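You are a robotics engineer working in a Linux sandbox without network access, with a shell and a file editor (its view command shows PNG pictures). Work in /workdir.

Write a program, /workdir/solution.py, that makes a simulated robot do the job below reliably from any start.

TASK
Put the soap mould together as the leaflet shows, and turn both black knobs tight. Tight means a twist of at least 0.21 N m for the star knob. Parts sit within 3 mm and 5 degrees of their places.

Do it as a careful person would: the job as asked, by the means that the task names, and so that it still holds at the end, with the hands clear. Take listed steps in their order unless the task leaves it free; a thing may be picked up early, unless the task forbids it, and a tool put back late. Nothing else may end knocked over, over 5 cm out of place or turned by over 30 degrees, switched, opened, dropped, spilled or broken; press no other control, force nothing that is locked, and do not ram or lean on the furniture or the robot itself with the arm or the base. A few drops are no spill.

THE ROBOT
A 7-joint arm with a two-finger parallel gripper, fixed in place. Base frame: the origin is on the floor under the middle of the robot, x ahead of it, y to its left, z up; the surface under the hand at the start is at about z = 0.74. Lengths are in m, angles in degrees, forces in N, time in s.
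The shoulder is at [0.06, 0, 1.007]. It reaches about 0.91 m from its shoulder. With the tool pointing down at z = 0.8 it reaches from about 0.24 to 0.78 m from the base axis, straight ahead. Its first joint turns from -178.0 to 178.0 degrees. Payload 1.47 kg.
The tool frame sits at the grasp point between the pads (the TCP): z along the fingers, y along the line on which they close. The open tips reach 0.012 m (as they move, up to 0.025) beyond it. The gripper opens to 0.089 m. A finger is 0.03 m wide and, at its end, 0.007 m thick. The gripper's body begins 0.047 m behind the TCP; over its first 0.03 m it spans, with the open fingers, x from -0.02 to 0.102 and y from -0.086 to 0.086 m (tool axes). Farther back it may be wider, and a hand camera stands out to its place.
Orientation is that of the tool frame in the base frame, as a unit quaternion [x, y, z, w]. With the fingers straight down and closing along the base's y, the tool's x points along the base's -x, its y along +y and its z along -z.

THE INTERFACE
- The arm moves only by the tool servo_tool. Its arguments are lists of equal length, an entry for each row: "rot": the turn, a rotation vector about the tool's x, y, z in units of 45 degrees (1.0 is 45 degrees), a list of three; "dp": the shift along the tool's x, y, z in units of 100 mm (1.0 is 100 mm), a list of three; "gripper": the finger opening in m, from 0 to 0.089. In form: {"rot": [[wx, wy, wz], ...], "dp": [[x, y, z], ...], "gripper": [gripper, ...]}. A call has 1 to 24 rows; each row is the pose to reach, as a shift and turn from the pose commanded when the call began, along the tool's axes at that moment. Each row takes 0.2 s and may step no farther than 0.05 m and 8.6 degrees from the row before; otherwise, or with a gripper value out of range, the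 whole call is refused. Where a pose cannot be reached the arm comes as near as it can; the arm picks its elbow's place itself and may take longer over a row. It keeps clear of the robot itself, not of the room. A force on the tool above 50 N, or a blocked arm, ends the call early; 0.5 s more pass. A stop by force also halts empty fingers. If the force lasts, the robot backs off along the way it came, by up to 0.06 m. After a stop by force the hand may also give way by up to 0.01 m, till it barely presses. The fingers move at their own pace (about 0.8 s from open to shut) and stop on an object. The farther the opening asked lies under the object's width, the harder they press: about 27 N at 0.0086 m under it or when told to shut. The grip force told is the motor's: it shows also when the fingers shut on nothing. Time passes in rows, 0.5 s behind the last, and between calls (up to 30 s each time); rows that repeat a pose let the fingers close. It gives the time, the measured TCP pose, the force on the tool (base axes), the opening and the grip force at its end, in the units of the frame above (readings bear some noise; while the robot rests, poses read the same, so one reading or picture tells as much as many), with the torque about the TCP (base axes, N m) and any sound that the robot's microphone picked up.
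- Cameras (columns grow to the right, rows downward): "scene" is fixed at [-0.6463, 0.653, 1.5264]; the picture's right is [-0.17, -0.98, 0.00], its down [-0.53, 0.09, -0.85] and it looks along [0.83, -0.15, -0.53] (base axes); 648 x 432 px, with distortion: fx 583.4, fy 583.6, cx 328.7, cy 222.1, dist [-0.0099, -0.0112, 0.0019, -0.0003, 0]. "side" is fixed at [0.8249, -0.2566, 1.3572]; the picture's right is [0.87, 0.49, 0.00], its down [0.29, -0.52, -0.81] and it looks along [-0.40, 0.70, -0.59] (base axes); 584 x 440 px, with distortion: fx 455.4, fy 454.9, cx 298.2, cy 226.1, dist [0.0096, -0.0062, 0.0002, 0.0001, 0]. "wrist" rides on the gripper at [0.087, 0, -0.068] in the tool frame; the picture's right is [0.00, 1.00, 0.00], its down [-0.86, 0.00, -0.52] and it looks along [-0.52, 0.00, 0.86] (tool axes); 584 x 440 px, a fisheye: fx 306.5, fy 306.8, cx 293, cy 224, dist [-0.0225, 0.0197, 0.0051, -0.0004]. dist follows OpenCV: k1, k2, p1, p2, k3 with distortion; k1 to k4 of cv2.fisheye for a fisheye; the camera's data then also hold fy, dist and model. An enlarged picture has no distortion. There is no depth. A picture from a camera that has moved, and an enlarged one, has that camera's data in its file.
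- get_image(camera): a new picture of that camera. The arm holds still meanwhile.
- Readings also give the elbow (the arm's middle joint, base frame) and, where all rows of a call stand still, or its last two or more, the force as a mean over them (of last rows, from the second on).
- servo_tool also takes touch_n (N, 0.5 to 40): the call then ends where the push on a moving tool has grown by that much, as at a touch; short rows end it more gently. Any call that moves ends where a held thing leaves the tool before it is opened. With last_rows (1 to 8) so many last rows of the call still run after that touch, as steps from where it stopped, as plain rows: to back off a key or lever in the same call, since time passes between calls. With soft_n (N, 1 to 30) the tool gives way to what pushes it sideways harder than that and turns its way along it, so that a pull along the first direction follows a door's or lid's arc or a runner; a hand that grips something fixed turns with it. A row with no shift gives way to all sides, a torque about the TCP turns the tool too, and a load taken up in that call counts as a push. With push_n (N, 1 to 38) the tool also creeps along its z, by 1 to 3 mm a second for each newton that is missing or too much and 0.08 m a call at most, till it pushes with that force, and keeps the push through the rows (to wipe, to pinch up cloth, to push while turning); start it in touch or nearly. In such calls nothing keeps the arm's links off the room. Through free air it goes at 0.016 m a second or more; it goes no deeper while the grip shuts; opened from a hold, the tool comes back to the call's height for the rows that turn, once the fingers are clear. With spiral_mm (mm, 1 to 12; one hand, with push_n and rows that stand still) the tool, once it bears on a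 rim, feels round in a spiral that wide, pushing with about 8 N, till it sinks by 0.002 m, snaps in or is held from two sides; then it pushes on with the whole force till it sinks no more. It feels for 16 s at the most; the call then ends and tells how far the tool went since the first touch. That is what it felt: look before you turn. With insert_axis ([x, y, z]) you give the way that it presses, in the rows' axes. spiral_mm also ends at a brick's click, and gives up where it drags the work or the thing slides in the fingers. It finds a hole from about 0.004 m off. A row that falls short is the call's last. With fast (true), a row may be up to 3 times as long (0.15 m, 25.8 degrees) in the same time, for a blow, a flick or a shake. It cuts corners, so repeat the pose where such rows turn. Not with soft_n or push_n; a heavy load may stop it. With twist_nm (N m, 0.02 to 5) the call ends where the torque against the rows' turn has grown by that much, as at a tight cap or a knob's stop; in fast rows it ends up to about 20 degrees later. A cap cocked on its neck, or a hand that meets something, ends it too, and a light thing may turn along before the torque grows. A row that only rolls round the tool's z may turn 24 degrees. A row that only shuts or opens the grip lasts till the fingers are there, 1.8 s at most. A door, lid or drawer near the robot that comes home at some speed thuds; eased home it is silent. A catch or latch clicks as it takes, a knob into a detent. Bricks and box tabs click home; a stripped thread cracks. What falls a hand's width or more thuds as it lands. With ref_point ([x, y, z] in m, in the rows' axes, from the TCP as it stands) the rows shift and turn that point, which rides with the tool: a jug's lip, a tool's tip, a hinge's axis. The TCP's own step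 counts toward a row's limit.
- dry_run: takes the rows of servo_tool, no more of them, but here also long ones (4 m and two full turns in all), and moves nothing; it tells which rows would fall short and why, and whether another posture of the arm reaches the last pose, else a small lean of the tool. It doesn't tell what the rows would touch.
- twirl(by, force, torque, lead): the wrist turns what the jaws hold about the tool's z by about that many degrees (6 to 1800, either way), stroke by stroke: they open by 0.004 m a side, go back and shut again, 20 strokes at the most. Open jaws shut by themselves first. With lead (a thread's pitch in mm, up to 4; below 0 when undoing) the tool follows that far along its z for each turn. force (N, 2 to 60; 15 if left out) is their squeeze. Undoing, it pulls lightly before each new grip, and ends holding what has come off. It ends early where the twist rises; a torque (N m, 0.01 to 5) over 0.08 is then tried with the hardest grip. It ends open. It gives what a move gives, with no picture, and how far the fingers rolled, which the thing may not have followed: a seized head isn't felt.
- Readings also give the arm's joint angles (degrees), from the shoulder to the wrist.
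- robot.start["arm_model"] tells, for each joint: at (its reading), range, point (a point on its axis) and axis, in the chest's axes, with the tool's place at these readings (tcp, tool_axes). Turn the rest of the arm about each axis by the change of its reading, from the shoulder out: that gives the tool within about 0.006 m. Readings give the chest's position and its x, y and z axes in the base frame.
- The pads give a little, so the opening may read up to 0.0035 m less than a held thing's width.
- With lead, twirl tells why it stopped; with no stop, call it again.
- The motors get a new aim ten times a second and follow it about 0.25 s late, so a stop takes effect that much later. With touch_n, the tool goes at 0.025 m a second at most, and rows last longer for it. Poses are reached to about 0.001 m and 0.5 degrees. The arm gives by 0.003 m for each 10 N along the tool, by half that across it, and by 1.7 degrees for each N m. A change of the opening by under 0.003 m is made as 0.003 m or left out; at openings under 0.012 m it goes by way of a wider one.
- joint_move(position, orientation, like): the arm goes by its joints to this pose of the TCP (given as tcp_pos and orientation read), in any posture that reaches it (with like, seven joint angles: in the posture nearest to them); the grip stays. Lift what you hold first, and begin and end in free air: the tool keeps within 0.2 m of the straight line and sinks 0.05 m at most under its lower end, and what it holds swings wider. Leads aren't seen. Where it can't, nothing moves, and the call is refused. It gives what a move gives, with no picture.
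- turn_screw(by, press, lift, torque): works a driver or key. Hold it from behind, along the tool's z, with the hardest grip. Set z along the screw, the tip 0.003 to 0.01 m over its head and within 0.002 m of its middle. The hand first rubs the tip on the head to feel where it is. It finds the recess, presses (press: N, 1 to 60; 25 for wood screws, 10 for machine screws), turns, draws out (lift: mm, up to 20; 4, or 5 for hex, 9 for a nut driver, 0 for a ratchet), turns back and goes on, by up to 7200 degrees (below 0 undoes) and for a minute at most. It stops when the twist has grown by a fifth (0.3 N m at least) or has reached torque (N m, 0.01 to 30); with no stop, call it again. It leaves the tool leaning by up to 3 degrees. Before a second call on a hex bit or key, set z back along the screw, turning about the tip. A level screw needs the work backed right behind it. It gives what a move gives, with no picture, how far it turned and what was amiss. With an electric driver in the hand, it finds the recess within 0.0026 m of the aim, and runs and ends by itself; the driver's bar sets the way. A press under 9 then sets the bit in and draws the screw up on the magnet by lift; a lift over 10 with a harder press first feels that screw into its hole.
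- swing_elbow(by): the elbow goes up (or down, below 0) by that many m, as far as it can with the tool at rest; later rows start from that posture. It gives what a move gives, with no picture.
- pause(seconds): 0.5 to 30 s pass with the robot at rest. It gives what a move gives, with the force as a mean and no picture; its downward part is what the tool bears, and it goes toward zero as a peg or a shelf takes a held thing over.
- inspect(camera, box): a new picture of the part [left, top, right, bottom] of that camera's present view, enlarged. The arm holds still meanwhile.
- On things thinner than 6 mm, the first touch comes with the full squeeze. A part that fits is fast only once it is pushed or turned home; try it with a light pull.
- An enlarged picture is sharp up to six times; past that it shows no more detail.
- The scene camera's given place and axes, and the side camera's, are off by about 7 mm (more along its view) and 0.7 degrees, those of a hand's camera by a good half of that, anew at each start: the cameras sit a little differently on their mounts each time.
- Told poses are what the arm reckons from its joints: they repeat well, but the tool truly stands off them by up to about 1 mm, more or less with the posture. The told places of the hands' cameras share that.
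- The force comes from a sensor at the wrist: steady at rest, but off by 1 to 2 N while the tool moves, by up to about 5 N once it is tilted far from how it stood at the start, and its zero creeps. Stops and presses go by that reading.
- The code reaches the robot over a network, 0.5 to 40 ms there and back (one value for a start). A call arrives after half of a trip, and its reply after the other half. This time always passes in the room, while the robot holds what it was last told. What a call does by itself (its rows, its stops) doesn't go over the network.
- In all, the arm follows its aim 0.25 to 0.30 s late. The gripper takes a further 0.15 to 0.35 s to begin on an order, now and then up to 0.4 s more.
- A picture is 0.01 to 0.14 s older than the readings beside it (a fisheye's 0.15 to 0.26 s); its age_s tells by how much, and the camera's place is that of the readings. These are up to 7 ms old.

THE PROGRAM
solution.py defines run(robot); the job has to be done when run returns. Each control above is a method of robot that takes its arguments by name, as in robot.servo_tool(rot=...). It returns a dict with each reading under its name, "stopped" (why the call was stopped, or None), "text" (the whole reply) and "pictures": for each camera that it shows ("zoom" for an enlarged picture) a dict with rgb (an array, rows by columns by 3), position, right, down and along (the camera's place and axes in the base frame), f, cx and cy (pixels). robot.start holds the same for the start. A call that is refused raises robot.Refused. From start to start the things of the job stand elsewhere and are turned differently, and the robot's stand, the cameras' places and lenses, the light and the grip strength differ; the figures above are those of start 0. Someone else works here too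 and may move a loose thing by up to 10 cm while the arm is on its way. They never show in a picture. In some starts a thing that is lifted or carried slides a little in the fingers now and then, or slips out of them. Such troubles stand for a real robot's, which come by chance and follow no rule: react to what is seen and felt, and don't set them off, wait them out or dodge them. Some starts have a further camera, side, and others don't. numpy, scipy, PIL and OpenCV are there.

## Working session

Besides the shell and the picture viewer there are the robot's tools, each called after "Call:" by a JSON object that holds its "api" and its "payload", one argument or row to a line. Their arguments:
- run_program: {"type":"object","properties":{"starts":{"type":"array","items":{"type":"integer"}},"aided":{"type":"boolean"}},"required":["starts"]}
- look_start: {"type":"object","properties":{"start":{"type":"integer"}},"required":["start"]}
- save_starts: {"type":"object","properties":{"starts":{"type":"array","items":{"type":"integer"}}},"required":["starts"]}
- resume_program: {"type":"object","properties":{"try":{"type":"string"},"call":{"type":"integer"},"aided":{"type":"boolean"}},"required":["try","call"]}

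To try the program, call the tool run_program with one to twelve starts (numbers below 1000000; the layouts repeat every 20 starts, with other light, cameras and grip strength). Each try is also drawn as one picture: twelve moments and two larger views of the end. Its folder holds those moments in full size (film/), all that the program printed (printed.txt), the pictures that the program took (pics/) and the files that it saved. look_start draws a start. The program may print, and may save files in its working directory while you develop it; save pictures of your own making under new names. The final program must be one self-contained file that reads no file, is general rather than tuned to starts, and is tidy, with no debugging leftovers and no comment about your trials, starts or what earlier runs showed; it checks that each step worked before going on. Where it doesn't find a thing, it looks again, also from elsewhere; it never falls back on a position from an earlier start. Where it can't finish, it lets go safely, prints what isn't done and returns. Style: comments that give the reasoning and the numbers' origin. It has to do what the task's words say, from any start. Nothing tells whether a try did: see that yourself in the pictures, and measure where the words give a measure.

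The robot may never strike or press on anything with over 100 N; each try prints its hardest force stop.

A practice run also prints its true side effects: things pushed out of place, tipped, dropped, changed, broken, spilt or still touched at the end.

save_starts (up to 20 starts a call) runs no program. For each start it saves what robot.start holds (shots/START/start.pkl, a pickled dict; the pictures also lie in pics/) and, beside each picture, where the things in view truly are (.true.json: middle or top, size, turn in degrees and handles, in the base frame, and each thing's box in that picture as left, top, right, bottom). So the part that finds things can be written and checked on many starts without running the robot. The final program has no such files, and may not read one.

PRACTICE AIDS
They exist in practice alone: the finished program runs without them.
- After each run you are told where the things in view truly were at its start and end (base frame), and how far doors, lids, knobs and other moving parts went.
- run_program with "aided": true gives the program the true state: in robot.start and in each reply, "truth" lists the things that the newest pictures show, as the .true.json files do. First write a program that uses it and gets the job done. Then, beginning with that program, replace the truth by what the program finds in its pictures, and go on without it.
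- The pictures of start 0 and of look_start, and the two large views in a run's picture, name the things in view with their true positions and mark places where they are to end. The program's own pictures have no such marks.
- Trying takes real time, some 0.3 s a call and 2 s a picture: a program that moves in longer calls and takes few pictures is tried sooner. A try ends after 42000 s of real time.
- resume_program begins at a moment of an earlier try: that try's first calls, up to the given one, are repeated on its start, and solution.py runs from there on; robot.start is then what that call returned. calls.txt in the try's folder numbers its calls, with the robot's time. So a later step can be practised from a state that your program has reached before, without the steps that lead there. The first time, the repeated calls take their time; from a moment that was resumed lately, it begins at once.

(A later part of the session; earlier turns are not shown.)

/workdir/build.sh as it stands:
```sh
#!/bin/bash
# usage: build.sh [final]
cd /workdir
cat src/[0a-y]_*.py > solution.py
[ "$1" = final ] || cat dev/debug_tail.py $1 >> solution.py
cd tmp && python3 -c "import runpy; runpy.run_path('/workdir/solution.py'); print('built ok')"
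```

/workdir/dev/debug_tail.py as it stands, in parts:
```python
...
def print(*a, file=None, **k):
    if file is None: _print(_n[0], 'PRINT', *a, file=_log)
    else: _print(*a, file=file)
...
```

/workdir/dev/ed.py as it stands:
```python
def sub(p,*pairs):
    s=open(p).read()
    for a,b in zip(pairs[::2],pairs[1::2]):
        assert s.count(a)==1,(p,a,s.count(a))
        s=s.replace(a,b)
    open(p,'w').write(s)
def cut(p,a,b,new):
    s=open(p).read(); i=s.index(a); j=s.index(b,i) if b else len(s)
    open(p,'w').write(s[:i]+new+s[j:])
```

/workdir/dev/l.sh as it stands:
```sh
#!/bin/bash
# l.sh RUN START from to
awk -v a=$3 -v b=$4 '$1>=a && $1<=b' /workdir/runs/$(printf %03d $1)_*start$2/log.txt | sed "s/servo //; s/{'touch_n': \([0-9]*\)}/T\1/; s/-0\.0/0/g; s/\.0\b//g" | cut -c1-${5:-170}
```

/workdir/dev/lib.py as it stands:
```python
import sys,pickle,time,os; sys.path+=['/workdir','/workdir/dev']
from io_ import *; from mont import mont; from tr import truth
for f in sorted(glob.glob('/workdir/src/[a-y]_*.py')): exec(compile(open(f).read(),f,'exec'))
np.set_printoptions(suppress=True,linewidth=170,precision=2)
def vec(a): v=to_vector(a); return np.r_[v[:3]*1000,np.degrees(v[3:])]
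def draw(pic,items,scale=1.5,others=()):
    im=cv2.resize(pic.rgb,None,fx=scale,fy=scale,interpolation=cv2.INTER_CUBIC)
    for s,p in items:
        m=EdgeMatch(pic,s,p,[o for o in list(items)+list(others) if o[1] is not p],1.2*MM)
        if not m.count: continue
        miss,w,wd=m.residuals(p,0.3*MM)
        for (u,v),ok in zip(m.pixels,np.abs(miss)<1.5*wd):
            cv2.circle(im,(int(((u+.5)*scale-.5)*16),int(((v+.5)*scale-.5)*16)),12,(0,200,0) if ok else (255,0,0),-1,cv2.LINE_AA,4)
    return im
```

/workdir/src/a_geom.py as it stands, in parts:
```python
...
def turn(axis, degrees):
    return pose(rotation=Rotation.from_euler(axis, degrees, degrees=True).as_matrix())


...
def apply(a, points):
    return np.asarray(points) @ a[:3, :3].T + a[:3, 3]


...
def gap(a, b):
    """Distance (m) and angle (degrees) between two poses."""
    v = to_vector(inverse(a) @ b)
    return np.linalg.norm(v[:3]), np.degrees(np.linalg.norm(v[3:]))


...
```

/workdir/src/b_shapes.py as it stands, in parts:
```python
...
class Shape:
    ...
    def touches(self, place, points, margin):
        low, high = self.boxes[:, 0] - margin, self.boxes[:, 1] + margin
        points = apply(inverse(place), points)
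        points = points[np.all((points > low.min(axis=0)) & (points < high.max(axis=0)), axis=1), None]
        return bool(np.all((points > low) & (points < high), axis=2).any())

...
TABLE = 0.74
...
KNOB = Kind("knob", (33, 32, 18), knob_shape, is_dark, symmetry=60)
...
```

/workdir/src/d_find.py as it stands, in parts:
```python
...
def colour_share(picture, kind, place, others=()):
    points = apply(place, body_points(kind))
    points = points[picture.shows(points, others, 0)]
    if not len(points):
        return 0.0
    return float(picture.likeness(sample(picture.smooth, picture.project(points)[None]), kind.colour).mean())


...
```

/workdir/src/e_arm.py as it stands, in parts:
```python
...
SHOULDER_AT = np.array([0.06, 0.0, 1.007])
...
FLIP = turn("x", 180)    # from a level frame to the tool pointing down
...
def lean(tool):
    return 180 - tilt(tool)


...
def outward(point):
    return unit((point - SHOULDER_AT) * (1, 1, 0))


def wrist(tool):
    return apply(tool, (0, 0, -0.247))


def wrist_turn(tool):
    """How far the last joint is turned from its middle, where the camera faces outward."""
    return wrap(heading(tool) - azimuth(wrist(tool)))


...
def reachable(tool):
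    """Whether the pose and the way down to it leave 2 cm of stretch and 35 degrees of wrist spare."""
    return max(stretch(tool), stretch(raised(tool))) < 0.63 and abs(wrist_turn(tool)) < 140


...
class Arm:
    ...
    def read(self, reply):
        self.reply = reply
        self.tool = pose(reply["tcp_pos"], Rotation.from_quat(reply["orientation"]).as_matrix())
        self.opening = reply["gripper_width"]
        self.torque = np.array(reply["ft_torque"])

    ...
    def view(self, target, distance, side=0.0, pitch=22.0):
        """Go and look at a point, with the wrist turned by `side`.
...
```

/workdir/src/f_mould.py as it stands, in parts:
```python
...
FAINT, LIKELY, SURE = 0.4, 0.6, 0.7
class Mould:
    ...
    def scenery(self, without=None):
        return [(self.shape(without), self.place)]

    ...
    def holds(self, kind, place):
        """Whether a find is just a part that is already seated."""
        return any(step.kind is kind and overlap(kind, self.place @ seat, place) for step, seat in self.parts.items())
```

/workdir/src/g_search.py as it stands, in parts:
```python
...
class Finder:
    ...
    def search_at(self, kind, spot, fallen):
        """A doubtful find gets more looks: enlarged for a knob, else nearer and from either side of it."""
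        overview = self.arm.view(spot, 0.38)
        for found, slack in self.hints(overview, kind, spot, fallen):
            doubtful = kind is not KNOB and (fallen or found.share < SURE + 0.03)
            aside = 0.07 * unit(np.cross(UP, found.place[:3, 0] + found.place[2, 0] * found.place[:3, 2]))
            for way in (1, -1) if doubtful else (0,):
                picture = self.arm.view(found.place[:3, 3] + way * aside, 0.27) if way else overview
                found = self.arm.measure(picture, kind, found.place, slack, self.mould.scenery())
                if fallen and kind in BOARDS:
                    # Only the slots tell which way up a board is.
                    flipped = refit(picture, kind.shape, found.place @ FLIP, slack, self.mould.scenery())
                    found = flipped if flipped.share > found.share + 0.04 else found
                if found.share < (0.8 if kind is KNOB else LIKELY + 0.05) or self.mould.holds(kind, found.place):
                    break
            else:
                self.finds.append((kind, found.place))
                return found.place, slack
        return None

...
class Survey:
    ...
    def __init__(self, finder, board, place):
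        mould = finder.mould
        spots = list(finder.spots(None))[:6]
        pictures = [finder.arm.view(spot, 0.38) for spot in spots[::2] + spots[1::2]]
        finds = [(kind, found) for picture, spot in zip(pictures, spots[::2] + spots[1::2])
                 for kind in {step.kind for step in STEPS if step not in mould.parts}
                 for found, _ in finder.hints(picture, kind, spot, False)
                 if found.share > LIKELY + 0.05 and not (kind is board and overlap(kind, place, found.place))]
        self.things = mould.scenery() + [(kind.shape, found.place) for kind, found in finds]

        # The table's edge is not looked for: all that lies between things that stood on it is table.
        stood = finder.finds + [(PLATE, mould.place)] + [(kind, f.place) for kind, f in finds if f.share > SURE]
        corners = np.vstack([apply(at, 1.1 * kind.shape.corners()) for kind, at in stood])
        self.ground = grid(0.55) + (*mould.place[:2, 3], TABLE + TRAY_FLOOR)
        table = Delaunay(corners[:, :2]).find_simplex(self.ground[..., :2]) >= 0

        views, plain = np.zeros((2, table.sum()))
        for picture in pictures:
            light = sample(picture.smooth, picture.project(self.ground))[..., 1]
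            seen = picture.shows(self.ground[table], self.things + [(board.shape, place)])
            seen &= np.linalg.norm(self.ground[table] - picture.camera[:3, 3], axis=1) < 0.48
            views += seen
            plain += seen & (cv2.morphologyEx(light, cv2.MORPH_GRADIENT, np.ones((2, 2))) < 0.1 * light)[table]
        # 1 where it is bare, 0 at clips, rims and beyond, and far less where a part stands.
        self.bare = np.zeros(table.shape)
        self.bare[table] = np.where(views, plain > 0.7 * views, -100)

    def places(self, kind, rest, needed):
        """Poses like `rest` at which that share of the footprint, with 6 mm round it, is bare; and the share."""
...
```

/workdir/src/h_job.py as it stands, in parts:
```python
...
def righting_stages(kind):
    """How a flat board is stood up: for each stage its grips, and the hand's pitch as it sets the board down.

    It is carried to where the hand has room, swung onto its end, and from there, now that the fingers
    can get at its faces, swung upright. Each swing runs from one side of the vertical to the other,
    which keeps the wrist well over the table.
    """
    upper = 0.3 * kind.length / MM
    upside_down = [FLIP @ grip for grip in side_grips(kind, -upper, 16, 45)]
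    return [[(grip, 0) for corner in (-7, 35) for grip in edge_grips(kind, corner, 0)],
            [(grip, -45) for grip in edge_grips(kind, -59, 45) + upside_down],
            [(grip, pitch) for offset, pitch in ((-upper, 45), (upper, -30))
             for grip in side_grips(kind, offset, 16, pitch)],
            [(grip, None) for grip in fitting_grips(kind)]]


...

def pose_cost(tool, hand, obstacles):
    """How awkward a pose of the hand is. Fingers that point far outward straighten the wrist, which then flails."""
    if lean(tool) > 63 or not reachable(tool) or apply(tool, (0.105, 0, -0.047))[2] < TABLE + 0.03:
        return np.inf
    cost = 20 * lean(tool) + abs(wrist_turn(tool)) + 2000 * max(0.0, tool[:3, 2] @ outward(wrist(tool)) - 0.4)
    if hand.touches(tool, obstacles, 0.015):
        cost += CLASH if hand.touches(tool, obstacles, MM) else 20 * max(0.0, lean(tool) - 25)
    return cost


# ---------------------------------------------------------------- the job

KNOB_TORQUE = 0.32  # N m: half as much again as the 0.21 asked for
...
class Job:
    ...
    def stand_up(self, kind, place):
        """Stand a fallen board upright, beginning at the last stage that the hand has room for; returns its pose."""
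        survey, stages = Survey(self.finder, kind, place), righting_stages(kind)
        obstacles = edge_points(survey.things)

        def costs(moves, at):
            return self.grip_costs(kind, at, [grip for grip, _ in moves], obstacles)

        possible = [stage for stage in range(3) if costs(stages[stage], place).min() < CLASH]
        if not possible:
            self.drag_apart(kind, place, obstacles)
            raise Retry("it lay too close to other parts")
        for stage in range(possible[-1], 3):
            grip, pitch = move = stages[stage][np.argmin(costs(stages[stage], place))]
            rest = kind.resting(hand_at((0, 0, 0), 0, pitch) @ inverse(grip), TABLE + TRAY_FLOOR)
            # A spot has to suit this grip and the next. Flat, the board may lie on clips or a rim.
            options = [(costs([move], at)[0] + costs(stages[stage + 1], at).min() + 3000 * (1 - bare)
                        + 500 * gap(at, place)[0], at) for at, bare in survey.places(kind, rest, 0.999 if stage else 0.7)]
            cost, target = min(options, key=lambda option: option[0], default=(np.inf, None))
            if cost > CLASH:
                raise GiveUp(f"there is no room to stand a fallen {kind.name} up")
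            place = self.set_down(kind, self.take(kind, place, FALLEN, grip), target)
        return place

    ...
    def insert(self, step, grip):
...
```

View /workdir/tmp/m.png

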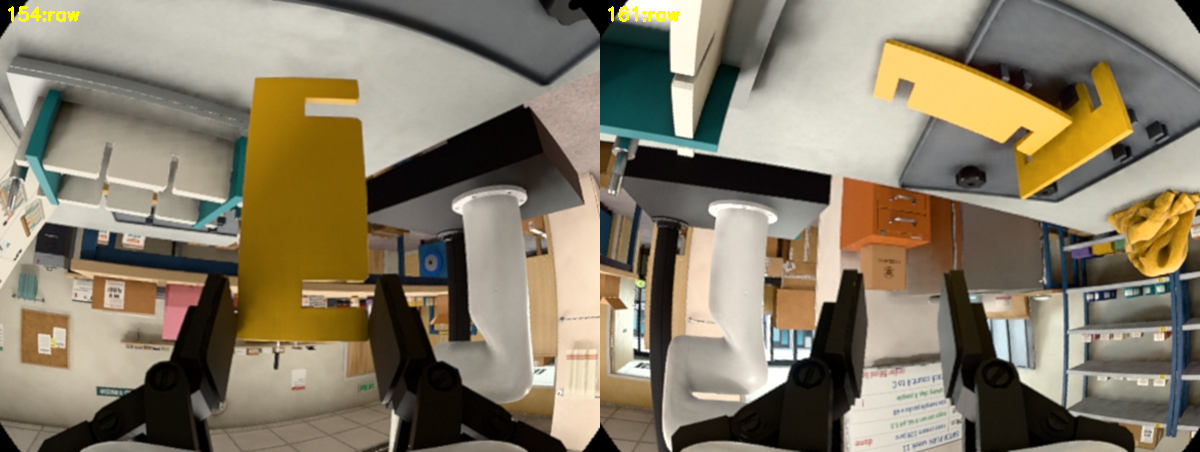

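```bash
cd /workdir && cat > solution.py <<'E'
import numpy as np
def st(robot):
    T = robot.get_image(camera='wrist')['truth']
    return [t['centre'] for t in (T['things'] if isinstance(T, dict) else T) if 'divider' in t['name'] and t['centre'][1] > -0.25]
def run(robot):
    def go(dp, g, **k): return robot.servo_tool(rot=[[0,0,0]]*len(dp), dp=dp, gripper=[g]*len(dp), **k)
    print('held', st(robot))
    go([[0,0,0]], 0.067); print('open', st(robot))
    robot.pause(seconds=0.5); print('wait', st(robot))
    robot.pause(seconds=2); print('wait', st(robot))
    go([[0,0,-0.1*k] for k in range(1,6)], 0.067); print('back', st(robot))
    robot.pause(seconds=8); print('wait', st(robot))
E
```

```text
(no output)
```

Call:
{"api": "resume_program", "payload": {
  "try": "021_start10",
  "call": 157,
  "aided": true
}}

```text
start 10: the program ran to its end; ended at 292 s after 11 calls; force stops 0; side effects: none; picture: runs/022_start10/film.png
truly, at the start (base frame, m): soap mould plate middle [0.531, 0.077, 0.789], turned -5.0 degrees; mould side board middle [0.438, 0.405, 0.775], turned 3.0 degrees; mould end board middle [0.487, -0.147, 0.772], turned 19.0 degrees; mould divider middle [0.505, -0.2, 0.772], turned 19.0 degrees; mould side board middle [0.442, 0.335, 0.775], turned 3.0 degrees; mould end board middle [0.523, -0.253, 0.772], turned 19.0 degrees; mould divider middle [0.541, -0.306, 0.772], turned 19.0 degrees; wooden clamp bar middle [0.515, 0.233, 0.758], turned -16.0 degrees; star knob middle [0.375, -0.222, 0.754], turned -71.0 degrees; star knob middle [0.407, -0.317, 0.754], turned -71.0 degrees; first soap mould tray middle [0.442, 0.33, 0.749], turned -87.0 degrees; soap mould leaflet middle [0.782, 0.167, 0.873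], turned -88.0 degrees
truly, at the end (base frame, m): soap mould plate middle [0.531, 0.077, 0.789], turned -5.0 degrees; mould side board middle [0.528, 0.033, 0.782], turned -5.0 degrees; mould end board middle [0.615, 0.071, 0.785], turned 85.0 degrees; mould divider middle [0.504, -0.2, 0.772], turned 19.0 degrees; mould side board middle [0.535, 0.122, 0.782], turned -5.0 degrees; mould end board middle [0.45, 0.085, 0.786], turned 85.0 degrees; mould divider middle [0.482, -0.127, 0.759], turned 108.0 degrees; wooden clamp bar middle [0.515, 0.233, 0.758], turned -16.0 degrees; star knob middle [0.375, -0.221, 0.754], turned -71.0 degrees; star knob middle [0.407, -0.316, 0.754], turned -71.0 degrees; second soap mould tray middle [0.467, -0.243, 0.749], turned -71.0 degrees; soap mould leaflet middle [0.782, 0.167, 0.873], turned -88.0 degrees
held [[0.505, -0.202, 0.773], [0.453, -0.091, 0.805]]
open [[0.505, -0.201, 0.773], [0.483, -0.129, 0.762]]
wait [[0.504, -0.199, 0.773], [0.482, -0.127, 0.759]]
wait [[0.504, -0.2, 0.772], [0.482, -0.127, 0.759]]
back [[0.504, -0.2, 0.772], [0.482, -0.127, 0.759]]
wait [[0.504, -0.2, 0.772], [0.482, -0.127, 0.759]]
```

```bash
cd /workdir && cat > solution.py <<'E'
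import numpy as np
def st(robot):
    T = robot.get_image(camera='wrist')['truth']
    return [t['centre'] for t in (T['things'] if isinstance(T, dict) else T) if 'divider' in t['name'] and t['centre'][1] > -0.18]
def run(robot):
    def go(dp, g, **k): r = robot.servo_tool(rot=[[0,0,0]]*len(dp), dp=dp, gripper=[g]*len(dp), **k); return r['gripper_width'], r['grasp_force']
    for rep in range(3):
        for g in (0.052, 0.0555, 0.0586, 0.067, 0.0):
            print(g, go([[0,0,0]], g), s := st(robot))
            if not s or s[0][2] < 0.79: return
E
```

```text
(no output)
```

Call:
{"api": "resume_program", "payload": {
  "try": "021_start10",
  "call": 157,
  "aided": true
}}

```text
start 10: the program ran to its end; ended at 281 s after 6 calls; force stops 0; side effects: none; picture: runs/023_start10/film.png
truly, at the start (base frame, m): soap mould plate middle [0.531, 0.077, 0.789], turned -5.0 degrees; mould side board middle [0.438, 0.405, 0.775], turned 3.0 degrees; mould end board middle [0.487, -0.147, 0.772], turned 19.0 degrees; mould divider middle [0.505, -0.2, 0.772], turned 19.0 degrees; mould side board middle [0.442, 0.335, 0.775], turned 3.0 degrees; mould end board middle [0.523, -0.253, 0.772], turned 19.0 degrees; mould divider middle [0.541, -0.306, 0.772], turned 19.0 degrees; wooden clamp bar middle [0.515, 0.233, 0.758], turned -16.0 degrees; star knob middle [0.375, -0.222, 0.754], turned -71.0 degrees; star knob middle [0.407, -0.317, 0.754], turned -71.0 degrees; first soap mould tray middle [0.442, 0.33, 0.749], turned -87.0 degrees; soap mould leaflet middle [0.782, 0.167, 0.873], turned -88.0 degrees
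truly, at the end (base frame, m): soap mould plate middle [0.531, 0.077, 0.789], turned -5.0 degrees; mould side board middle [0.528, 0.033, 0.782], turned -5.0 degrees; mould end board middle [0.615, 0.071, 0.785], turned 85.0 degrees; mould divider middle [0.505, -0.201, 0.773], turned 19.0 degrees; mould side board middle [0.535, 0.122, 0.782], turned -5.0 degrees; mould end board middle [0.45, 0.085, 0.786], turned 85.0 degrees; mould divider middle [0.48, -0.133, 0.767], turned 108.0 degrees; star knob middle [0.375, -0.221, 0.754], turned -71.0 degrees; star knob middle [0.407, -0.316, 0.754], turned -71.0 degrees; second soap mould tray middle [0.467, -0.243, 0.749], turned -71.0 degrees; soap mould leaflet middle [0.782, 0.167, 0.873], turned -88.0 degrees
0.052 (0.0548, 23.4) [[0.453, -0.091, 0.805]]
0.0555 (0.0551, 0.1) [[0.454, -0.091, 0.805]]
0.0586 (0.058, 0.1) [[0.48, -0.133, 0.767]]
```

```bash
cd /workdir && cat > solution.py <<'E'
import numpy as np
def st(robot):
    T = robot.get_image(camera='wrist')['truth']
    return [t['centre'] for t in (T['things'] if isinstance(T, dict) else T) if 'divider' in t['name'] and t['centre'][1] > -0.18]
def run(robot):
    def go(dp, g, **k): r = robot.servo_tool(rot=[[0,0,0]]*len(dp), dp=dp, gripper=[g]*len(dp), **k); return r['tcp_pos'], r['gripper_width']
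    for rep in range(6):
        d = 0.02 * 0.707
        print('shift', go([[-d,0,d]]*2, 0), st(robot))
        go([[0,0,0]]*3, 0.067); robot.pause(seconds=2); print('open', s := st(robot))
        if not s or s[0][2] < 0.79: return
        go([[0,0,0]]*3, 0)
E
```

```text
(no output)
```

Call:
{"api": "resume_program", "payload": {
  "try": "021_start10",
  "call": 157,
  "aided": true
}}

```text
start 10: the program ran to its end; ended at 310 s after 29 calls; force stops 0; side effects: none; picture: runs/024_start10/film.png
truly, at the start (base frame, m): soap mould plate middle [0.531, 0.077, 0.789], turned -5.0 degrees; mould side board middle [0.438, 0.405, 0.775], turned 3.0 degrees; mould end board middle [0.487, -0.147, 0.772], turned 19.0 degrees; mould divider middle [0.505, -0.2, 0.772], turned 19.0 degrees; mould side board middle [0.442, 0.335, 0.775], turned 3.0 degrees; mould end board middle [0.523, -0.253, 0.772], turned 19.0 degrees; mould divider middle [0.541, -0.306, 0.772], turned 19.0 degrees; wooden clamp bar middle [0.515, 0.233, 0.758], turned -16.0 degrees; star knob middle [0.375, -0.222, 0.754], turned -71.0 degrees; star knob middle [0.407, -0.317, 0.754], turned -71.0 degrees; first soap mould tray middle [0.442, 0.33, 0.749], turned -87.0 degrees; soap mould leaflet middle [0.782, 0.167, 0.873], turned -88.0 degrees
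truly, at the end (base frame, m): soap mould plate middle [0.531, 0.077, 0.789], turned -5.0 degrees; mould side board middle [0.528, 0.033, 0.782], turned -5.0 degrees; mould end board middle [0.615, 0.071, 0.785], turned 85.0 degrees; mould divider middle [0.505, -0.202, 0.773], turned 19.0 degrees; mould side board middle [0.535, 0.122, 0.782], turned -5.0 degrees; mould end board middle [0.45, 0.085, 0.786], turned 85.0 degrees; mould divider middle [0.472, -0.12, 0.757], turned 110.0 degrees; star knob middle [0.375, -0.221, 0.754], turned -71.0 degrees; star knob middle [0.407, -0.316, 0.754], turned -71.0 degrees; second soap mould tray middle [0.467, -0.243, 0.749], turned -71.0 degrees; soap mould leaflet middle [0.782, 0.167, 0.873], turned -88.0 degrees
shift ([0.4639, -0.1099, 0.8691], 0.0548) [[0.452, -0.089, 0.805]]
open [[0.452, -0.09, 0.805]]
shift ([0.4629, -0.1082, 0.8692], 0.0548) [[0.451, -0.087, 0.805]]
open [[0.451, -0.087, 0.805]]
shift ([0.4627, -0.1066, 0.8692], 0.0548) [[0.451, -0.086, 0.805]]
open [[0.451, -0.086, 0.805]]
shift ([0.4611, -0.1054, 0.8693], 0.0548) [[0.449, -0.085, 0.805]]
open [[0.45, -0.085, 0.805]]
shift ([0.4605, -0.1034, 0.8694], 0.0548) [[0.449, -0.083, 0.805]]
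open [[0.472, -0.12, 0.757]]
```

```bash
cd /workdir && ./build.sh && dev/l.sh 21 17 233 257 160 | grep "fit\|find hints<search_at\|M take" | cut -c1-160; dev/l.sh 21 10 192 240 160 | grep "fit search" | head -12;  python3 dev/show.py runs/021_start17 3 480 236 238 254
```

```text
built ok
234   find hints<search_at divider 0.45 n75[367.2 -91.4 769.8]162/1
234   find hints<search_at divider 0.48 n96[399.4 -87.3 784.2]3/4
234   find hints<search_at divider 0.55 n195[401 -100.7 809.6]178/5
234   find hints<search_at divider 0.51 n235[402.5 -115 838.6]178/4
234   find hints<search_at divider
234   find hints<search_at divider 0.65 n91[369.2 -77.2 761.3]-178/84
234   find hints<search_at divider 0.26 n191[408.5 -86.6 791]-161/90
234   find hints<search_at divider 0.70 n183[389.6 -108 811.4]-180/92
234   find hints<search_at divider 0.27 n266[405.2 -303.5 808]165/87
236   fit search_at<search divider 0.92 n63 d [0.8 -2.2 -0.6 -3.9 -0.1 -1.8] @ [388.8 -108.7 809.2] -179.8
236   fit search_at<search divider 0.87 n81 d [0.3 0.1 -2 -1.6 0 1.1] @ [388.5 -106.7 809.2] -179.9
238   fit search_at<search divider 0.79 n112 d [0.3 -5.8 -0.9 24.9 0.5 3.7] @ [388.7 -109.5 803.3] 179.9
238   fit search_at<search divider 0.82 n37 d [1.2 3.9 -0.5 -10.5 -0.2 -2] @ [387.4 -110.6 799.6] 179.4
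251 M take<stand_up 19  t488 [398.7 -77.3 876.2] F [-0.1 0.3 -0.6] Tz0.04 w78.8 g0 j-9/22 
252   fit take<stand_up divider 0.63 n95 d [-0.2 0.2 0.5 -7.7 1.9 -8.4] @ [388.9 -109 803.3] -175.5
253 M take<stand_up 4  t490 [389.5 -92 862] F [-0.1 0.4 -0.5] Tz0.01 w66.8 g0 j-17/13 
254   fit take<stand_up divider 0.60 n138 d [-10 2.6 0.2 -2 -1.9 3.9] @ [398.5 -107.3 806.8] -178.3
255 M take<stand_up 4  t493 [404 -92.4 865.5] F [-0.3 0.3 -0.6] Tz0.02 w66.8 g0 j-18/10 
256 M take<stand_up 10 T5 t495 [405.3 -102.9 826.1] F [-0.2 0.3 -0.4] Tz0.02 w66.8 g0 j-19/12 
257 M take<stand_up 3  t497 [405.6 -97.8 825.7] F [-0.7 8.5 1.1] Tz-0.25 w7.3 g28 j-19/11 
197   fit search_at<search divider 0.58 n226 d [4 0 17.1 -4.5 1.5 -0.2] @ [548.9 81.6 856.9] 84.9
197   fit search_at<search divider 0.53 n286 d [0.9 -1.1 -4.5 -17.1 -5 0.1] @ [547 82.8 861] 83
199   fit search_at<search divider 0.51 n289 d [-0.4 5.1 -10 22.2 1.4 -3.8] @ [477.3 -133.1 787] 109
199   fit search_at<search divider 0.46 n246 d [0.1 1.2 -0.6 -0.2 1.9 3.6] @ [477.7 -133.1 785.7] 108
201   fit search_at<search divider 0.53 n275 d [-2.2 1.9 -0.8 8.1 0.8 -1.6] @ [490 -151.6 761.5] -73.9
201   fit search_at<search divider 0.60 n253 d [-4.4 -1.6 -0.1 -6.3 -1.2 -13.9] @ [488.6 -147.5 763.2] -72.3
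205   fit search_at<search divider 0.53 n229 d [-1 6.1 -2.9 -1 1.6 -0.5] @ [542.4 42.8 839.3] 83.4
205   fit search_at<search divider 0.67 n268 d [24.8 0.9 3.6 0 2.8 -1.1] @ [546.3 66.8 833] 84.7
207   fit search_at<search divider 0.58 n275 d [2.3 18.6 1 4.6 -2.4 -1.4] @ [565.1 67.3 832.8] 86.1
207   fit search_at<search divider 0.77 n194 d [2.3 2 -17.9 -0.8 -4 -0.5] @ [562.6 67.8 814.8] 85.5
235   fit search_at<search divider 0.24 n275 d [-1.2 0.8 -16.1 -0.3 1.8 0.5] @ [495.7 -550.1 818.6] -166.9
235   fit search_at<search divider 0.34 n235 d [-0.6 -0.4 22.2 1.2 -5 -22] @ [501.3 -571.6 818.5] -161.2
```

View /workdir/tmp/m.png

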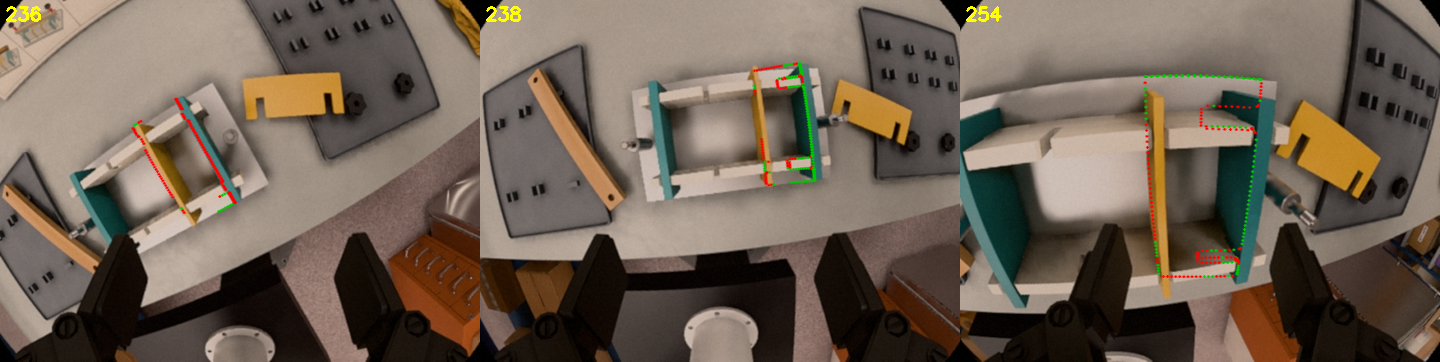

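```bash
cd /workdir && python3 - <<'E'
import sys; sys.path.insert(0,'dev')
from ed import *
J='src/h_job.py'; G='src/g_search.py'
sub(G,'''                if found.share < (0.8 if kind is KNOB else LIKELY + 0.05) or self.mould.holds(kind, found.place):
                    break
''','''                    # A bay of the mould has a flat board's outline, but not its colour.
                    if found.count < 60 or colour_share(picture, kind, found.place, scenery) < 0.5:
                        break
                if found.share < (0.8 if kind is KNOB else LIKELY + 0.05) or self.mould.holds(kind, found.place):
                    break
''',"        overview = self.arm.view(spot, 0.38)\n","        overview, scenery = self.arm.view(spot, 0.38), self.mould.scenery()\n",
"found.place, slack, self.mould.scenery())\n                if fallen","found.place, slack, scenery)\n                if fallen",
"found.place @ FLIP, slack, self.mould.scenery())","found.place @ FLIP, slack, scenery)",
'''        spots = list(finder.spots(None))[:6]
        pictures = [finder.arm.view(spot, 0.38) for spot in spots[::2] + spots[1::2]]
        finds = [(kind, found) for picture, spot in zip(pictures, spots[::2] + spots[1::2])
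''','''        spots = list(finder.spots(None))
        spots = spots[0:6:2] + spots[1:6:2]  # three on one side of the plate, then three on the other
        pictures = [finder.arm.view(spot, 0.38) for spot in spots]
        finds = [(kind, found) for picture, spot in zip(pictures, spots)
''')
sub(J,'''    which keeps the wrist well over the table.
''','''    which keeps the wrist well over the table. Opening pads draw a board on its end toward the hand,
    so that swing stops 0.7 degrees short.
''',"[(grip, -45) for grip in edge_grips","[(grip, -44.3) for grip in edge_grips")
cut(J,"def pose_cost","    if hand.touches(tool, obstacles, 0.015)",'''def pose_cost(tool, hand, obstacles):
    """How awkward a pose of the hand is, counted in degrees of wrist turn."""
    out = outward(wrist(tool))
    pointing_out = tool[:3, 2] @ out
    camera_too_low = apply(tool, (0.105, 0, -0.047))[2] < TABLE + 0.03
    # The leaflet stands behind the work, as high as a leaning wrist.
    wrist_too_far = pointing_out < -0.2 and (wrist(tool) - SHOULDER_AT) @ out > 0.56
    if lean(tool) > 63 or camera_too_low or wrist_too_far or not reachable(tool):
        return np.inf
    # Fingers that point far outward straighten the wrist, which then flails.
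    cost = 20 * lean(tool) + abs(wrist_turn(tool)) + 2000 * max(0.0, pointing_out - 0.4)
''')
sub(J,'''            options = [(costs([move], at)[0] + costs(stages[stage + 1], at).min() + 3000 * (1 - bare)
                        + 500 * gap(at, place)[0], at) for at, bare in survey.places(kind, rest, 0.999 if stage else 0.7)]
''','''            options = [(costs([move], at)[0] + costs(stages[stage + 1], at).min()
                        + 3000 * (1 - bare) + 500 * gap(at, place)[0], at)
                       for at, bare in survey.places(kind, rest, 0.999 if stage else 0.7)]
''')
E
./build.sh final && awk 'length>120{print FILENAME": "FNR": "length}' solution.py; python3 -m pyflakes solution.py 2>&1 | head; python3 - <<'E'
import re,ast
s=open('/workdir/solution.py').read(); t=ast.parse(s)
names=[n.name for n in ast.walk(t) if isinstance(n,(ast.FunctionDef,ast.ClassDef))]+[x.id for n in t.body if isinstance(n,ast.Assign) for x in ast.walk(n.targets[0]) if isinstance(x,ast.Name)]
print('unused:',[n for n in set(names) if len(re.findall(r'\b'+n+r'\b',s))<2])
E
wc -l solution.py; grep -n -i "truth\|pickle\|open(\|start [0-9]\|trial\|debug" solution.py
```

```text
built ok
python3.13: No module named pyflakes
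unused: ['run']
1466 solution.py
```

```bash
cd /workdir && mkdir -p bak/src_v5 && cp src/*.py bak/src_v5/ && cp solution.py bak/solution_v5_final.py && md5sum solution.py
```

```text
b6b83c1d375b2c2f2ac74012976cabca  solution.py
```

Call:
{"api": "run_program", "payload": {
  "starts": [40,41,42,43,44,45,46,47,48,49]
}}

```text
start 40: the program ran to its end; ended at 720 s after 251 calls; force stops 0; side effects: none; picture: runs/025_start40/film.png
truly, at the start (base frame, m): soap mould plate middle [0.4, 0.4, 0.789], turned 126.0 degrees; mould side board middle [0.143, 0.705, 0.775], turned 49.0 degrees; mould end board middle [0.644, 0.305, 0.772], turned 53.0 degrees; mould divider middle [0.689, 0.271, 0.772], turned 53.0 degrees; mould side board middle [0.196, 0.659, 0.775], turned 49.0 degrees; mould end board middle [0.734, 0.238, 0.772], turned 53.0 degrees; mould divider middle [0.779, 0.205, 0.772], turned 53.0 degrees; wooden clamp bar middle [0.19, 0.56, 0.759], turned 53.0 degrees; star knob middle [0.594, 0.18, 0.754], turned -37.0 degrees; star knob middle [0.675, 0.12, 0.754], turned -37.0 degrees
truly, at the end (base frame, m): soap mould plate middle [0.4, 0.4, 0.789], turned 126.0 degrees; mould side board middle [0.436, 0.427, 0.782], turned 126.0 degrees; mould end board middle [0.351, 0.467, 0.785], turned 36.0 degrees; mould divider middle [0.384, 0.423, 0.785], turned 36.0 degrees; mould side board middle [0.364, 0.374, 0.782], turned 126.0 degrees; mould end board middle [0.449, 0.333, 0.785], turned 36.0 degrees; mould divider middle [0.416, 0.378, 0.785], turned 36.0 degrees; wooden clamp bar middle [0.4, 0.4, 0.82], turned 126.0 degrees; star knob middle [0.333, 0.49, 0.836], turned 13.0 degrees; star knob middle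 [0.466, 0.31, 0.836], turned 18.0 degrees; first soap mould tray middle [0.199, 0.656, 0.749], turned -41.0 degrees; soap mould leaflet middle [0.675, 0.649, 0.873], turned -47.0 degrees; second soap mould tray middle [0.683, 0.214, 0.749], turned -37.0 degrees
truly, parts that move: gift box lid turns from 0 (shut) to 115 (open) degrees: 110 at the start, 110 to 110 on the way, 110 at the end
The mould is together and both knobs are tight.

start 41: the program ran to its end; ended at 793 s after 281 calls; force stops 0; side effects: none; picture: runs/025_start41/film.png
truly, at the start (base frame, m): soap mould plate middle [0.457, 0.417, 0.789], turned -123.0 degrees; mould side board middle [0.186, 0.64, 0.775], turned 38.0 degrees; mould end board middle [0.613, 0.214, 0.772], turned 51.0 degrees; mould divider middle [0.656, 0.178, 0.772], turned 51.0 degrees; mould side board middle [0.229, 0.585, 0.775], turned 38.0 degrees; mould end board middle [0.7, 0.143, 0.772], turned 51.0 degrees; mould divider middle [0.743, 0.107, 0.772], turned 51.0 degrees; wooden clamp bar middle [0.126, 0.679, 0.747], turned -143.0 degrees; star knob middle [0.558, 0.091, 0.754], turned -39.0 degrees; star knob middle [0.635, 0.028, 0.754], turned -39.0 degrees; second soap mould tray middle [0.647, 0.121, 0.749], turned -39.0 degrees
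truly, at the end (base frame, m): soap mould plate middle [0.457, 0.417, 0.789], turned -123.0 degrees; mould side board middle [0.42, 0.443, 0.782], turned 56.0 degrees; mould end board middle [0.503, 0.487, 0.785], turned -34.0 degrees; mould divider middle [0.473, 0.441, 0.785], turned -34.0 degrees; mould side board middle [0.495, 0.393, 0.782], turned 57.0 degrees; mould end board middle [0.411, 0.348, 0.785], turned -33.0 degrees; mould divider middle [0.442, 0.395, 0.785], turned -34.0 degrees; wooden clamp bar middle [0.457, 0.418, 0.82], turned 57.0 degrees; star knob middle [0.518, 0.511, 0.836], turned 8.0 degrees; star knob middle [0.395, 0.324, 0.836], turned -55.0 degrees; soap mould leaflet middle [0.716, 0.588, 0.873], turned -45.0 degrees; first soap mould tray middle [0.232, 0.581, 0.749], turned -52.0 degrees
truly, parts that move: gift box lid turns from 0 (shut) to 115 (open) degrees: 110 at the start, 110 to 110 on the way, 110 at the end
Trouble with the clamp bar: the hand met something beside it.
Trouble with the knob: it is no longer where it was.
The mould is together and both knobs are tight.

start 42: the program ran to its end; ended at 722 s after 248 calls; force stops 0; side effects: none; picture: runs/025_start42/film.png
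truly, at the start (base frame, m): soap mould plate middle [0.352, 0.515, 0.789], turned -44.0 degrees; mould side board middle [0.078, 0.752, 0.775], turned 48.0 degrees; mould end board middle [0.505, 0.356, 0.772], turned 43.0 degrees; mould divider middle [0.543, 0.315, 0.772], turned 43.0 degrees; mould side board middle [0.13, 0.705, 0.775], turned 48.0 degrees; mould end board middle [0.581, 0.274, 0.772], turned 43.0 degrees; mould divider middle [0.619, 0.233, 0.772], turned 43.0 degrees; wooden clamp bar middle [0.186, 0.655, 0.759], turned 48.0 degrees; star knob middle [0.434, 0.241, 0.754], turned -47.0 degrees; star knob middle [0.502, 0.168, 0.754], turned -47.0 degrees
truly, at the end (base frame, m): soap mould plate middle [0.351, 0.515, 0.789], turned -44.0 degrees; mould side board middle [0.383, 0.547, 0.782], turned 136.0 degrees; mould end board middle [0.411, 0.457, 0.785], turned 46.0 degrees; mould divider middle [0.371, 0.495, 0.785], turned 46.0 degrees; mould side board middle [0.32, 0.482, 0.782], turned 136.0 degrees; mould end board middle [0.292, 0.572, 0.785], turned 46.0 degrees; mould divider middle [0.332, 0.533, 0.785], turned 46.0 degrees; wooden clamp bar middle [0.352, 0.514, 0.82], turned 136.0 degrees; star knob middle [0.432, 0.436, 0.836], turned -39.0 degrees; star knob middle [0.271, 0.593, 0.836], turned -31.0 degrees; first soap mould tray middle [0.134, 0.702, 0.749], turned -42.0 degrees; soap mould leaflet middle [0.594, 0.697, 0.873], turned -52.0 degrees
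Trouble with the knob: it is no longer where it was.
The mould is together and both knobs are tight.

start 43: the program ran to its end; ended at 737 s after 250 calls; force stops 0; side effects: none; picture: runs/025_start43/film.png
truly, at the start (base frame, m): soap mould plate middle [0.489, -0.061, 0.789], turned -170.0 degrees; mould side board middle [0.48, 0.37, 0.775], turned 0.0 degrees; mould end board middle [0.53, -0.21, 0.772], turned 0.0 degrees; mould divider middle [0.53, -0.266, 0.772], turned 0.0 degrees; mould side board middle [0.48, 0.3, 0.775], turned 0.0 degrees; mould end board middle [0.53, -0.322, 0.772], turned 0.0 degrees; mould divider middle [0.53, -0.378, 0.772], turned 0.0 degrees; wooden clamp bar middle [0.387, 0.165, 0.758], turned -148.0 degrees; star knob middle [0.4, -0.245, 0.754], turned -90.0 degrees; star knob middle [0.4, -0.345, 0.754], turned -90.0 degrees; second soap mould tray middle [0.48, -0.295, 0.749], turned -90.0 degrees
truly, at the end (base frame, m): soap mould plate middle [0.489, -0.061, 0.789], turned -170.0 degrees; mould side board middle [0.496, -0.106, 0.782], turned 10.0 degrees; mould end board middle [0.57, -0.047, 0.785], turned -80.0 degrees; mould divider middle [0.461, -0.066, 0.785], turned -80.0 degrees; mould side board middle [0.481, -0.017, 0.782], turned 10.0 degrees; mould end board middle [0.406, -0.076, 0.785], turned -80.0 degrees; mould divider middle [0.516, -0.057, 0.785], turned -80.0 degrees; wooden clamp bar middle [0.488, -0.061, 0.82], turned -170.0 degrees; star knob middle [0.378, -0.081, 0.836], turned -40.0 degrees; star knob middle [0.599, -0.041, 0.836], turned -47.0 degrees; soap mould leaflet middle [0.78, 0.0, 0.873], turned -90.0 degrees; second soap mould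 tray middle [0.48, -0.295, 0.749], turned -90.0 degrees; first soap mould tray middle [0.48, 0.295, 0.749], turned -90.0 degrees
The mould is together and both knobs are tight.

start 44: the program ran to its end; ended at 740 s after 247 calls; force stops 0; side effects: none; picture: runs/025_start44/film.png
truly, at the start (base frame, m): soap mould plate middle [0.441, 0.36, 0.789], turned -153.0 degrees; mould side board middle [0.141, 0.586, 0.775], turned 54.0 degrees; mould end board middle [0.619, 0.185, 0.772], turned 34.0 degrees; mould divider middle [0.65, 0.138, 0.772], turned 34.0 degrees; mould side board middle [0.198, 0.545, 0.775], turned 54.0 degrees; mould end board middle [0.681, 0.091, 0.772], turned 34.0 degrees; mould divider middle [0.712, 0.045, 0.772], turned 34.0 degrees; wooden clamp bar middle [0.253, 0.44, 0.759], turned -121.0 degrees; star knob middle [0.53, 0.083, 0.754], turned -56.0 degrees; star knob middle [0.585, 0.0, 0.754], turned -56.0 degrees; first soap mould tray middle [0.202, 0.542, 0.749], turned -36.0 degrees
truly, at the end (base frame, m): soap mould plate middle [0.441, 0.36, 0.789], turned -153.0 degrees; mould side board middle [0.422, 0.4, 0.782], turned 27.0 degrees; mould end board middle [0.516, 0.397, 0.785], turned 117.0 degrees; mould divider middle [0.467, 0.372, 0.785], turned 117.0 degrees; mould side board middle [0.463, 0.32, 0.782], turned 27.0 degrees; mould end board middle [0.369, 0.321, 0.785], turned 118.0 degrees; mould divider middle [0.418, 0.347, 0.785], turned 117.0 degrees; wooden clamp bar middle [0.442, 0.36, 0.82], turned -153.0 degrees; star knob middle [0.541, 0.411, 0.836], turned -80.0 degrees; star knob middle [0.342, 0.308, 0.836], turned -20.0 degrees; soap mould leaflet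 middle [0.683, 0.537, 0.873], turned -36.0 degrees; first soap mould tray middle [0.202, 0.542, 0.749], turned -36.0 degrees; second soap mould tray middle [0.624, 0.086, 0.749], turned -56.0 degrees
truly, parts that move: gift box lid turns from 0 (shut) to 115 (open) degrees: 110 at the start, 110 to 110 on the way, 110 at the end
The mould is together and both knobs are tight.

start 45: the program ran to its end; ended at 744 s after 260 calls; force stops 0; side effects: none; picture: runs/025_start45/film.png
truly, at the start (base frame, m): soap mould plate middle [0.46, 0.387, 0.789], turned -110.0 degrees; mould side board middle [0.156, 0.633, 0.775], turned 42.0 degrees; mould end board middle [0.589, 0.26, 0.772], turned 43.0 degrees; mould divider middle [0.627, 0.22, 0.772], turned 43.0 degrees; mould side board middle [0.203, 0.581, 0.775], turned 42.0 degrees; mould end board middle [0.666, 0.179, 0.772], turned 43.0 degrees; mould divider middle [0.704, 0.138, 0.772], turned 43.0 degrees; wooden clamp bar middle [0.253, 0.526, 0.759], turned 42.0 degrees; star knob middle [0.518, 0.146, 0.754], turned -47.0 degrees; star knob middle [0.587, 0.073, 0.754], turned -47.0 degrees; second soap mould tray middle [0.611, 0.164, 0.749], turned -47.0 degrees
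truly, at the end (base frame, m): soap mould plate middle [0.459, 0.387, 0.789], turned -110.0 degrees; mould side board middle [0.502, 0.372, 0.782], turned 70.0 degrees; mould end board middle [0.489, 0.465, 0.785], turned -20.0 degrees; mould divider middle [0.469, 0.413, 0.785], turned -20.0 degrees; mould side board middle [0.418, 0.403, 0.782], turned 70.0 degrees; mould end board middle [0.431, 0.309, 0.785], turned -20.0 degrees; mould divider middle [0.45, 0.361, 0.785], turned -20.0 degrees; wooden clamp bar middle [0.46, 0.386, 0.82], turned 70.0 degrees; star knob middle [0.421, 0.282, 0.836], turned -102.0 degrees; star knob middle [0.498, 0.492, 0.836], turned 27.0 degrees; soap mould leaflet middle [0.7, 0.593, 0.873], turned -53.0 degrees; first soap mould tray middle [0.206, 0.578, 0.749], turned -48.0 degrees; second soap mould tray middle [0.611, 0.164, 0.749], turned -47.0 degrees
The mould is together and both knobs are tight.

start 46: the program ran to its end; ended at 723 s after 245 calls; force stops 0; side effects: none; picture: runs/025_start46/film.png
truly, at the start (base frame, m): soap mould plate middle [0.504, 0.382, 0.789], turned 16.0 degrees; mould side board middle [0.239, 0.673, 0.775], turned 32.0 degrees; mould end board middle [0.703, 0.221, 0.772], turned 49.0 degrees; mould divider middle [0.745, 0.184, 0.772], turned 49.0 degrees; mould side board middle [0.276, 0.614, 0.775], turned 32.0 degrees; mould end board middle [0.787, 0.147, 0.772], turned 49.0 degrees; mould divider middle [0.83, 0.111, 0.772], turned 49.0 degrees; wooden clamp bar middle [0.315, 0.55, 0.759], turned 32.0 degrees; star knob middle [0.644, 0.1, 0.754], turned -41.0 degrees; star knob middle [0.719, 0.034, 0.754], turned -41.0 degrees; first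 soap mould tray middle [0.278, 0.61, 0.749], turned -58.0 degrees
truly, at the end (base frame, m): soap mould plate middle [0.504, 0.383, 0.789], turned 16.0 degrees; mould side board middle [0.517, 0.34, 0.782], turned 16.0 degrees; mould end board middle [0.425, 0.361, 0.785], turned 106.0 degrees; mould divider middle [0.531, 0.391, 0.785], turned 106.0 degrees; mould side board middle [0.492, 0.426, 0.782], turned 16.0 degrees; mould end board middle [0.584, 0.406, 0.785], turned 106.0 degrees; mould divider middle [0.478, 0.375, 0.785], turned 106.0 degrees; wooden clamp bar middle [0.504, 0.383, 0.82], turned 16.0 degrees; star knob middle [0.612, 0.413, 0.836], turned -35.0 degrees; star knob middle [0.396, 0.352, 0.836], turned 26.0 degrees; soap mould leaflet middle [0.77, 0.521, 0.873], turned -47.0 degrees; second soap mould tray middle [0.734, 0.127, 0.749], turned -41.0 degrees; first soap mould tray middle [0.278, 0.61, 0.749], turned -58.0 degrees
The mould is together and both knobs are tight.

start 47: the program ran to its end; ended at 740 s after 254 calls; force stops 0; side effects: none; picture: runs/025_start47/film.png
truly, at the start (base frame, m): soap mould plate middle [0.32, 0.399, 0.789], turned -95.0 degrees; mould side board middle [0.073, 0.729, 0.775], turned 36.0 degrees; mould end board middle [0.495, 0.249, 0.772], turned 45.0 degrees; mould divider middle [0.534, 0.21, 0.772], turned 45.0 degrees; mould side board middle [0.114, 0.673, 0.775], turned 36.0 degrees; mould end board middle [0.574, 0.17, 0.772], turned 45.0 degrees; mould divider middle [0.614, 0.131, 0.772], turned 45.0 degrees; wooden clamp bar middle [0.115, 0.569, 0.759], turned 28.0 degrees; star knob middle [0.428, 0.133, 0.754], turned -45.0 degrees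; star knob middle [0.499, 0.062, 0.754], turned -45.0 degrees; second soap mould tray middle [0.52, 0.154, 0.749], turned -45.0 degrees; soap mould leaflet middle [0.62, 0.523, 0.873], turned -37.0 degrees
truly, at the end (base frame, m): soap mould plate middle [0.32, 0.399, 0.789], turned -95.0 degrees; mould side board middle [0.275, 0.404, 0.782], turned 85.0 degrees; mould end board middle [0.312, 0.317, 0.785], turned -5.0 degrees; mould divider middle [0.323, 0.427, 0.785], turned -5.0 degrees; mould side board middle [0.364, 0.395, 0.782], turned 85.0 degrees; mould end board middle [0.327, 0.482, 0.785], turned -5.0 degrees; mould divider middle [0.317, 0.372, 0.785], turned -5.0 degrees; wooden clamp bar middle [0.32, 0.399, 0.82], turned 85.0 degrees; star knob middle [0.33, 0.511, 0.836], turned -23.0 degrees; star knob middle [0.31, 0.288, 0.836], turned -25.0 degrees; soap mould leaflet middle [0.62, 0.523, 0.873], turned -37.0 degrees; second soap mould tray middle [0.52, 0.154, 0.749], turned -45.0 degrees; first soap mould tray middle [0.117, 0.669, 0.749], turned -54.0 degrees
truly, parts that move: gift box lid turns from 0 (shut) to 115 (open) degrees: 110 at the start, 110 to 110 on the way, 110 at the end
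The mould is together and both knobs are tight.

start 48: the program ran to its end; ended at 773 s after 247 calls; force stops 0; side effects: none; picture: runs/025_start48/film.png
truly, at the start (base frame, m): soap mould plate middle [0.506, 0.037, 0.789], turned -7.0 degrees; mould side board middle [0.516, 0.375, 0.775], turned 2.0 degrees; mould end board middle [0.493, -0.244, 0.772], turned 19.0 degrees; mould divider middle [0.511, -0.296, 0.772], turned 19.0 degrees; mould side board middle [0.518, 0.305, 0.775], turned 2.0 degrees; mould end board middle [0.529, -0.349, 0.772], turned 19.0 degrees; mould divider middle [0.548, -0.402, 0.772], turned 19.0 degrees; wooden clamp bar middle [0.485, 0.183, 0.759], turned -169.0 degrees; star knob middle [0.381, -0.319, 0.754], turned -71.0 degrees; star knob middle [0.414, -0.414, 0.754], turned -71.0 degrees; second soap mould tray middle [0.473, -0.34, 0.749], turned -71.0 degrees
truly, at the end (base frame, m): soap mould plate middle [0.505, 0.036, 0.789], turned -6.0 degrees; mould side board middle [0.501, -0.008, 0.782], turned -6.0 degrees; mould end board middle [0.589, 0.027, 0.785], turned 84.0 degrees; mould divider middle [0.478, 0.04, 0.785], turned 84.0 degrees; mould side board middle [0.511, 0.082, 0.782], turned -6.0 degrees; mould end board middle [0.423, 0.046, 0.785], turned 83.0 degrees; mould divider middle [0.533, 0.034, 0.785], turned 84.0 degrees; wooden clamp bar middle [0.504, 0.036, 0.82], turned 173.0 degrees; star knob middle [0.617, 0.024, 0.836], turned -48.0 degrees; star knob middle [0.394, 0.049, 0.836], turned -63.0 degrees; soap mould leaflet middle [0.813, 0.025, 0.873], turned -91.0 degrees; first soap mould tray middle [0.518, 0.3, 0.749], turned -88.0 degrees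; second soap mould tray middle [0.473, -0.34, 0.749], turned -71.0 degrees
The mould is together and both knobs are tight.

start 49: the program ran to its end; ended at 777 s after 258 calls; force stops 0; side effects: none; picture: runs/025_start49/film.png
truly, at the start (base frame, m): soap mould plate middle [0.404, 0.264, 0.789], turned 0.0 degrees; mould side board middle [0.183, 0.615, 0.775], turned 37.0 degrees; mould end board middle [0.622, 0.151, 0.772], turned 52.0 degrees; mould divider middle [0.666, 0.117, 0.772], turned 52.0 degrees; mould side board middle [0.225, 0.559, 0.775], turned 37.0 degrees; mould end board middle [0.71, 0.083, 0.772], turned 52.0 degrees; mould divider middle [0.755, 0.049, 0.772], turned 52.0 degrees; wooden clamp bar middle [0.27, 0.499, 0.759], turned 37.0 degrees; star knob middle [0.57, 0.027, 0.754], turned -38.0 degrees; star knob middle [0.649, -0.034, 0.754], turned -38.0 degrees; second soap mould tray middle [0.658, 0.06, 0.749], turned -38.0 degrees
truly, at the end (base frame, m): soap mould plate middle [0.403, 0.264, 0.789], turned 0.0 degrees; mould side board middle [0.404, 0.219, 0.782], turned 0.0 degrees; mould end board middle [0.321, 0.264, 0.785], turned 90.0 degrees; mould divider middle [0.377, 0.264, 0.785], turned 90.0 degrees; mould side board middle [0.404, 0.309, 0.782], turned 0.0 degrees; mould end board middle [0.487, 0.265, 0.785], turned 90.0 degrees; mould divider middle [0.432, 0.264, 0.785], turned 91.0 degrees; wooden clamp bar middle [0.403, 0.264, 0.82], turned 0.0 degrees; star knob middle [0.515, 0.265, 0.836], turned -54.0 degrees; star knob middle [0.291, 0.264, 0.836], turned -9.0 degrees; soap mould leaflet middle [0.723, 0.463, 0.873], turned -35.0 degrees; second soap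 mould tray middle [0.658, 0.06, 0.749], turned -38.0 degrees
Trouble with the knob: it is no longer where it was.
The mould is together and both knobs are tight.
```

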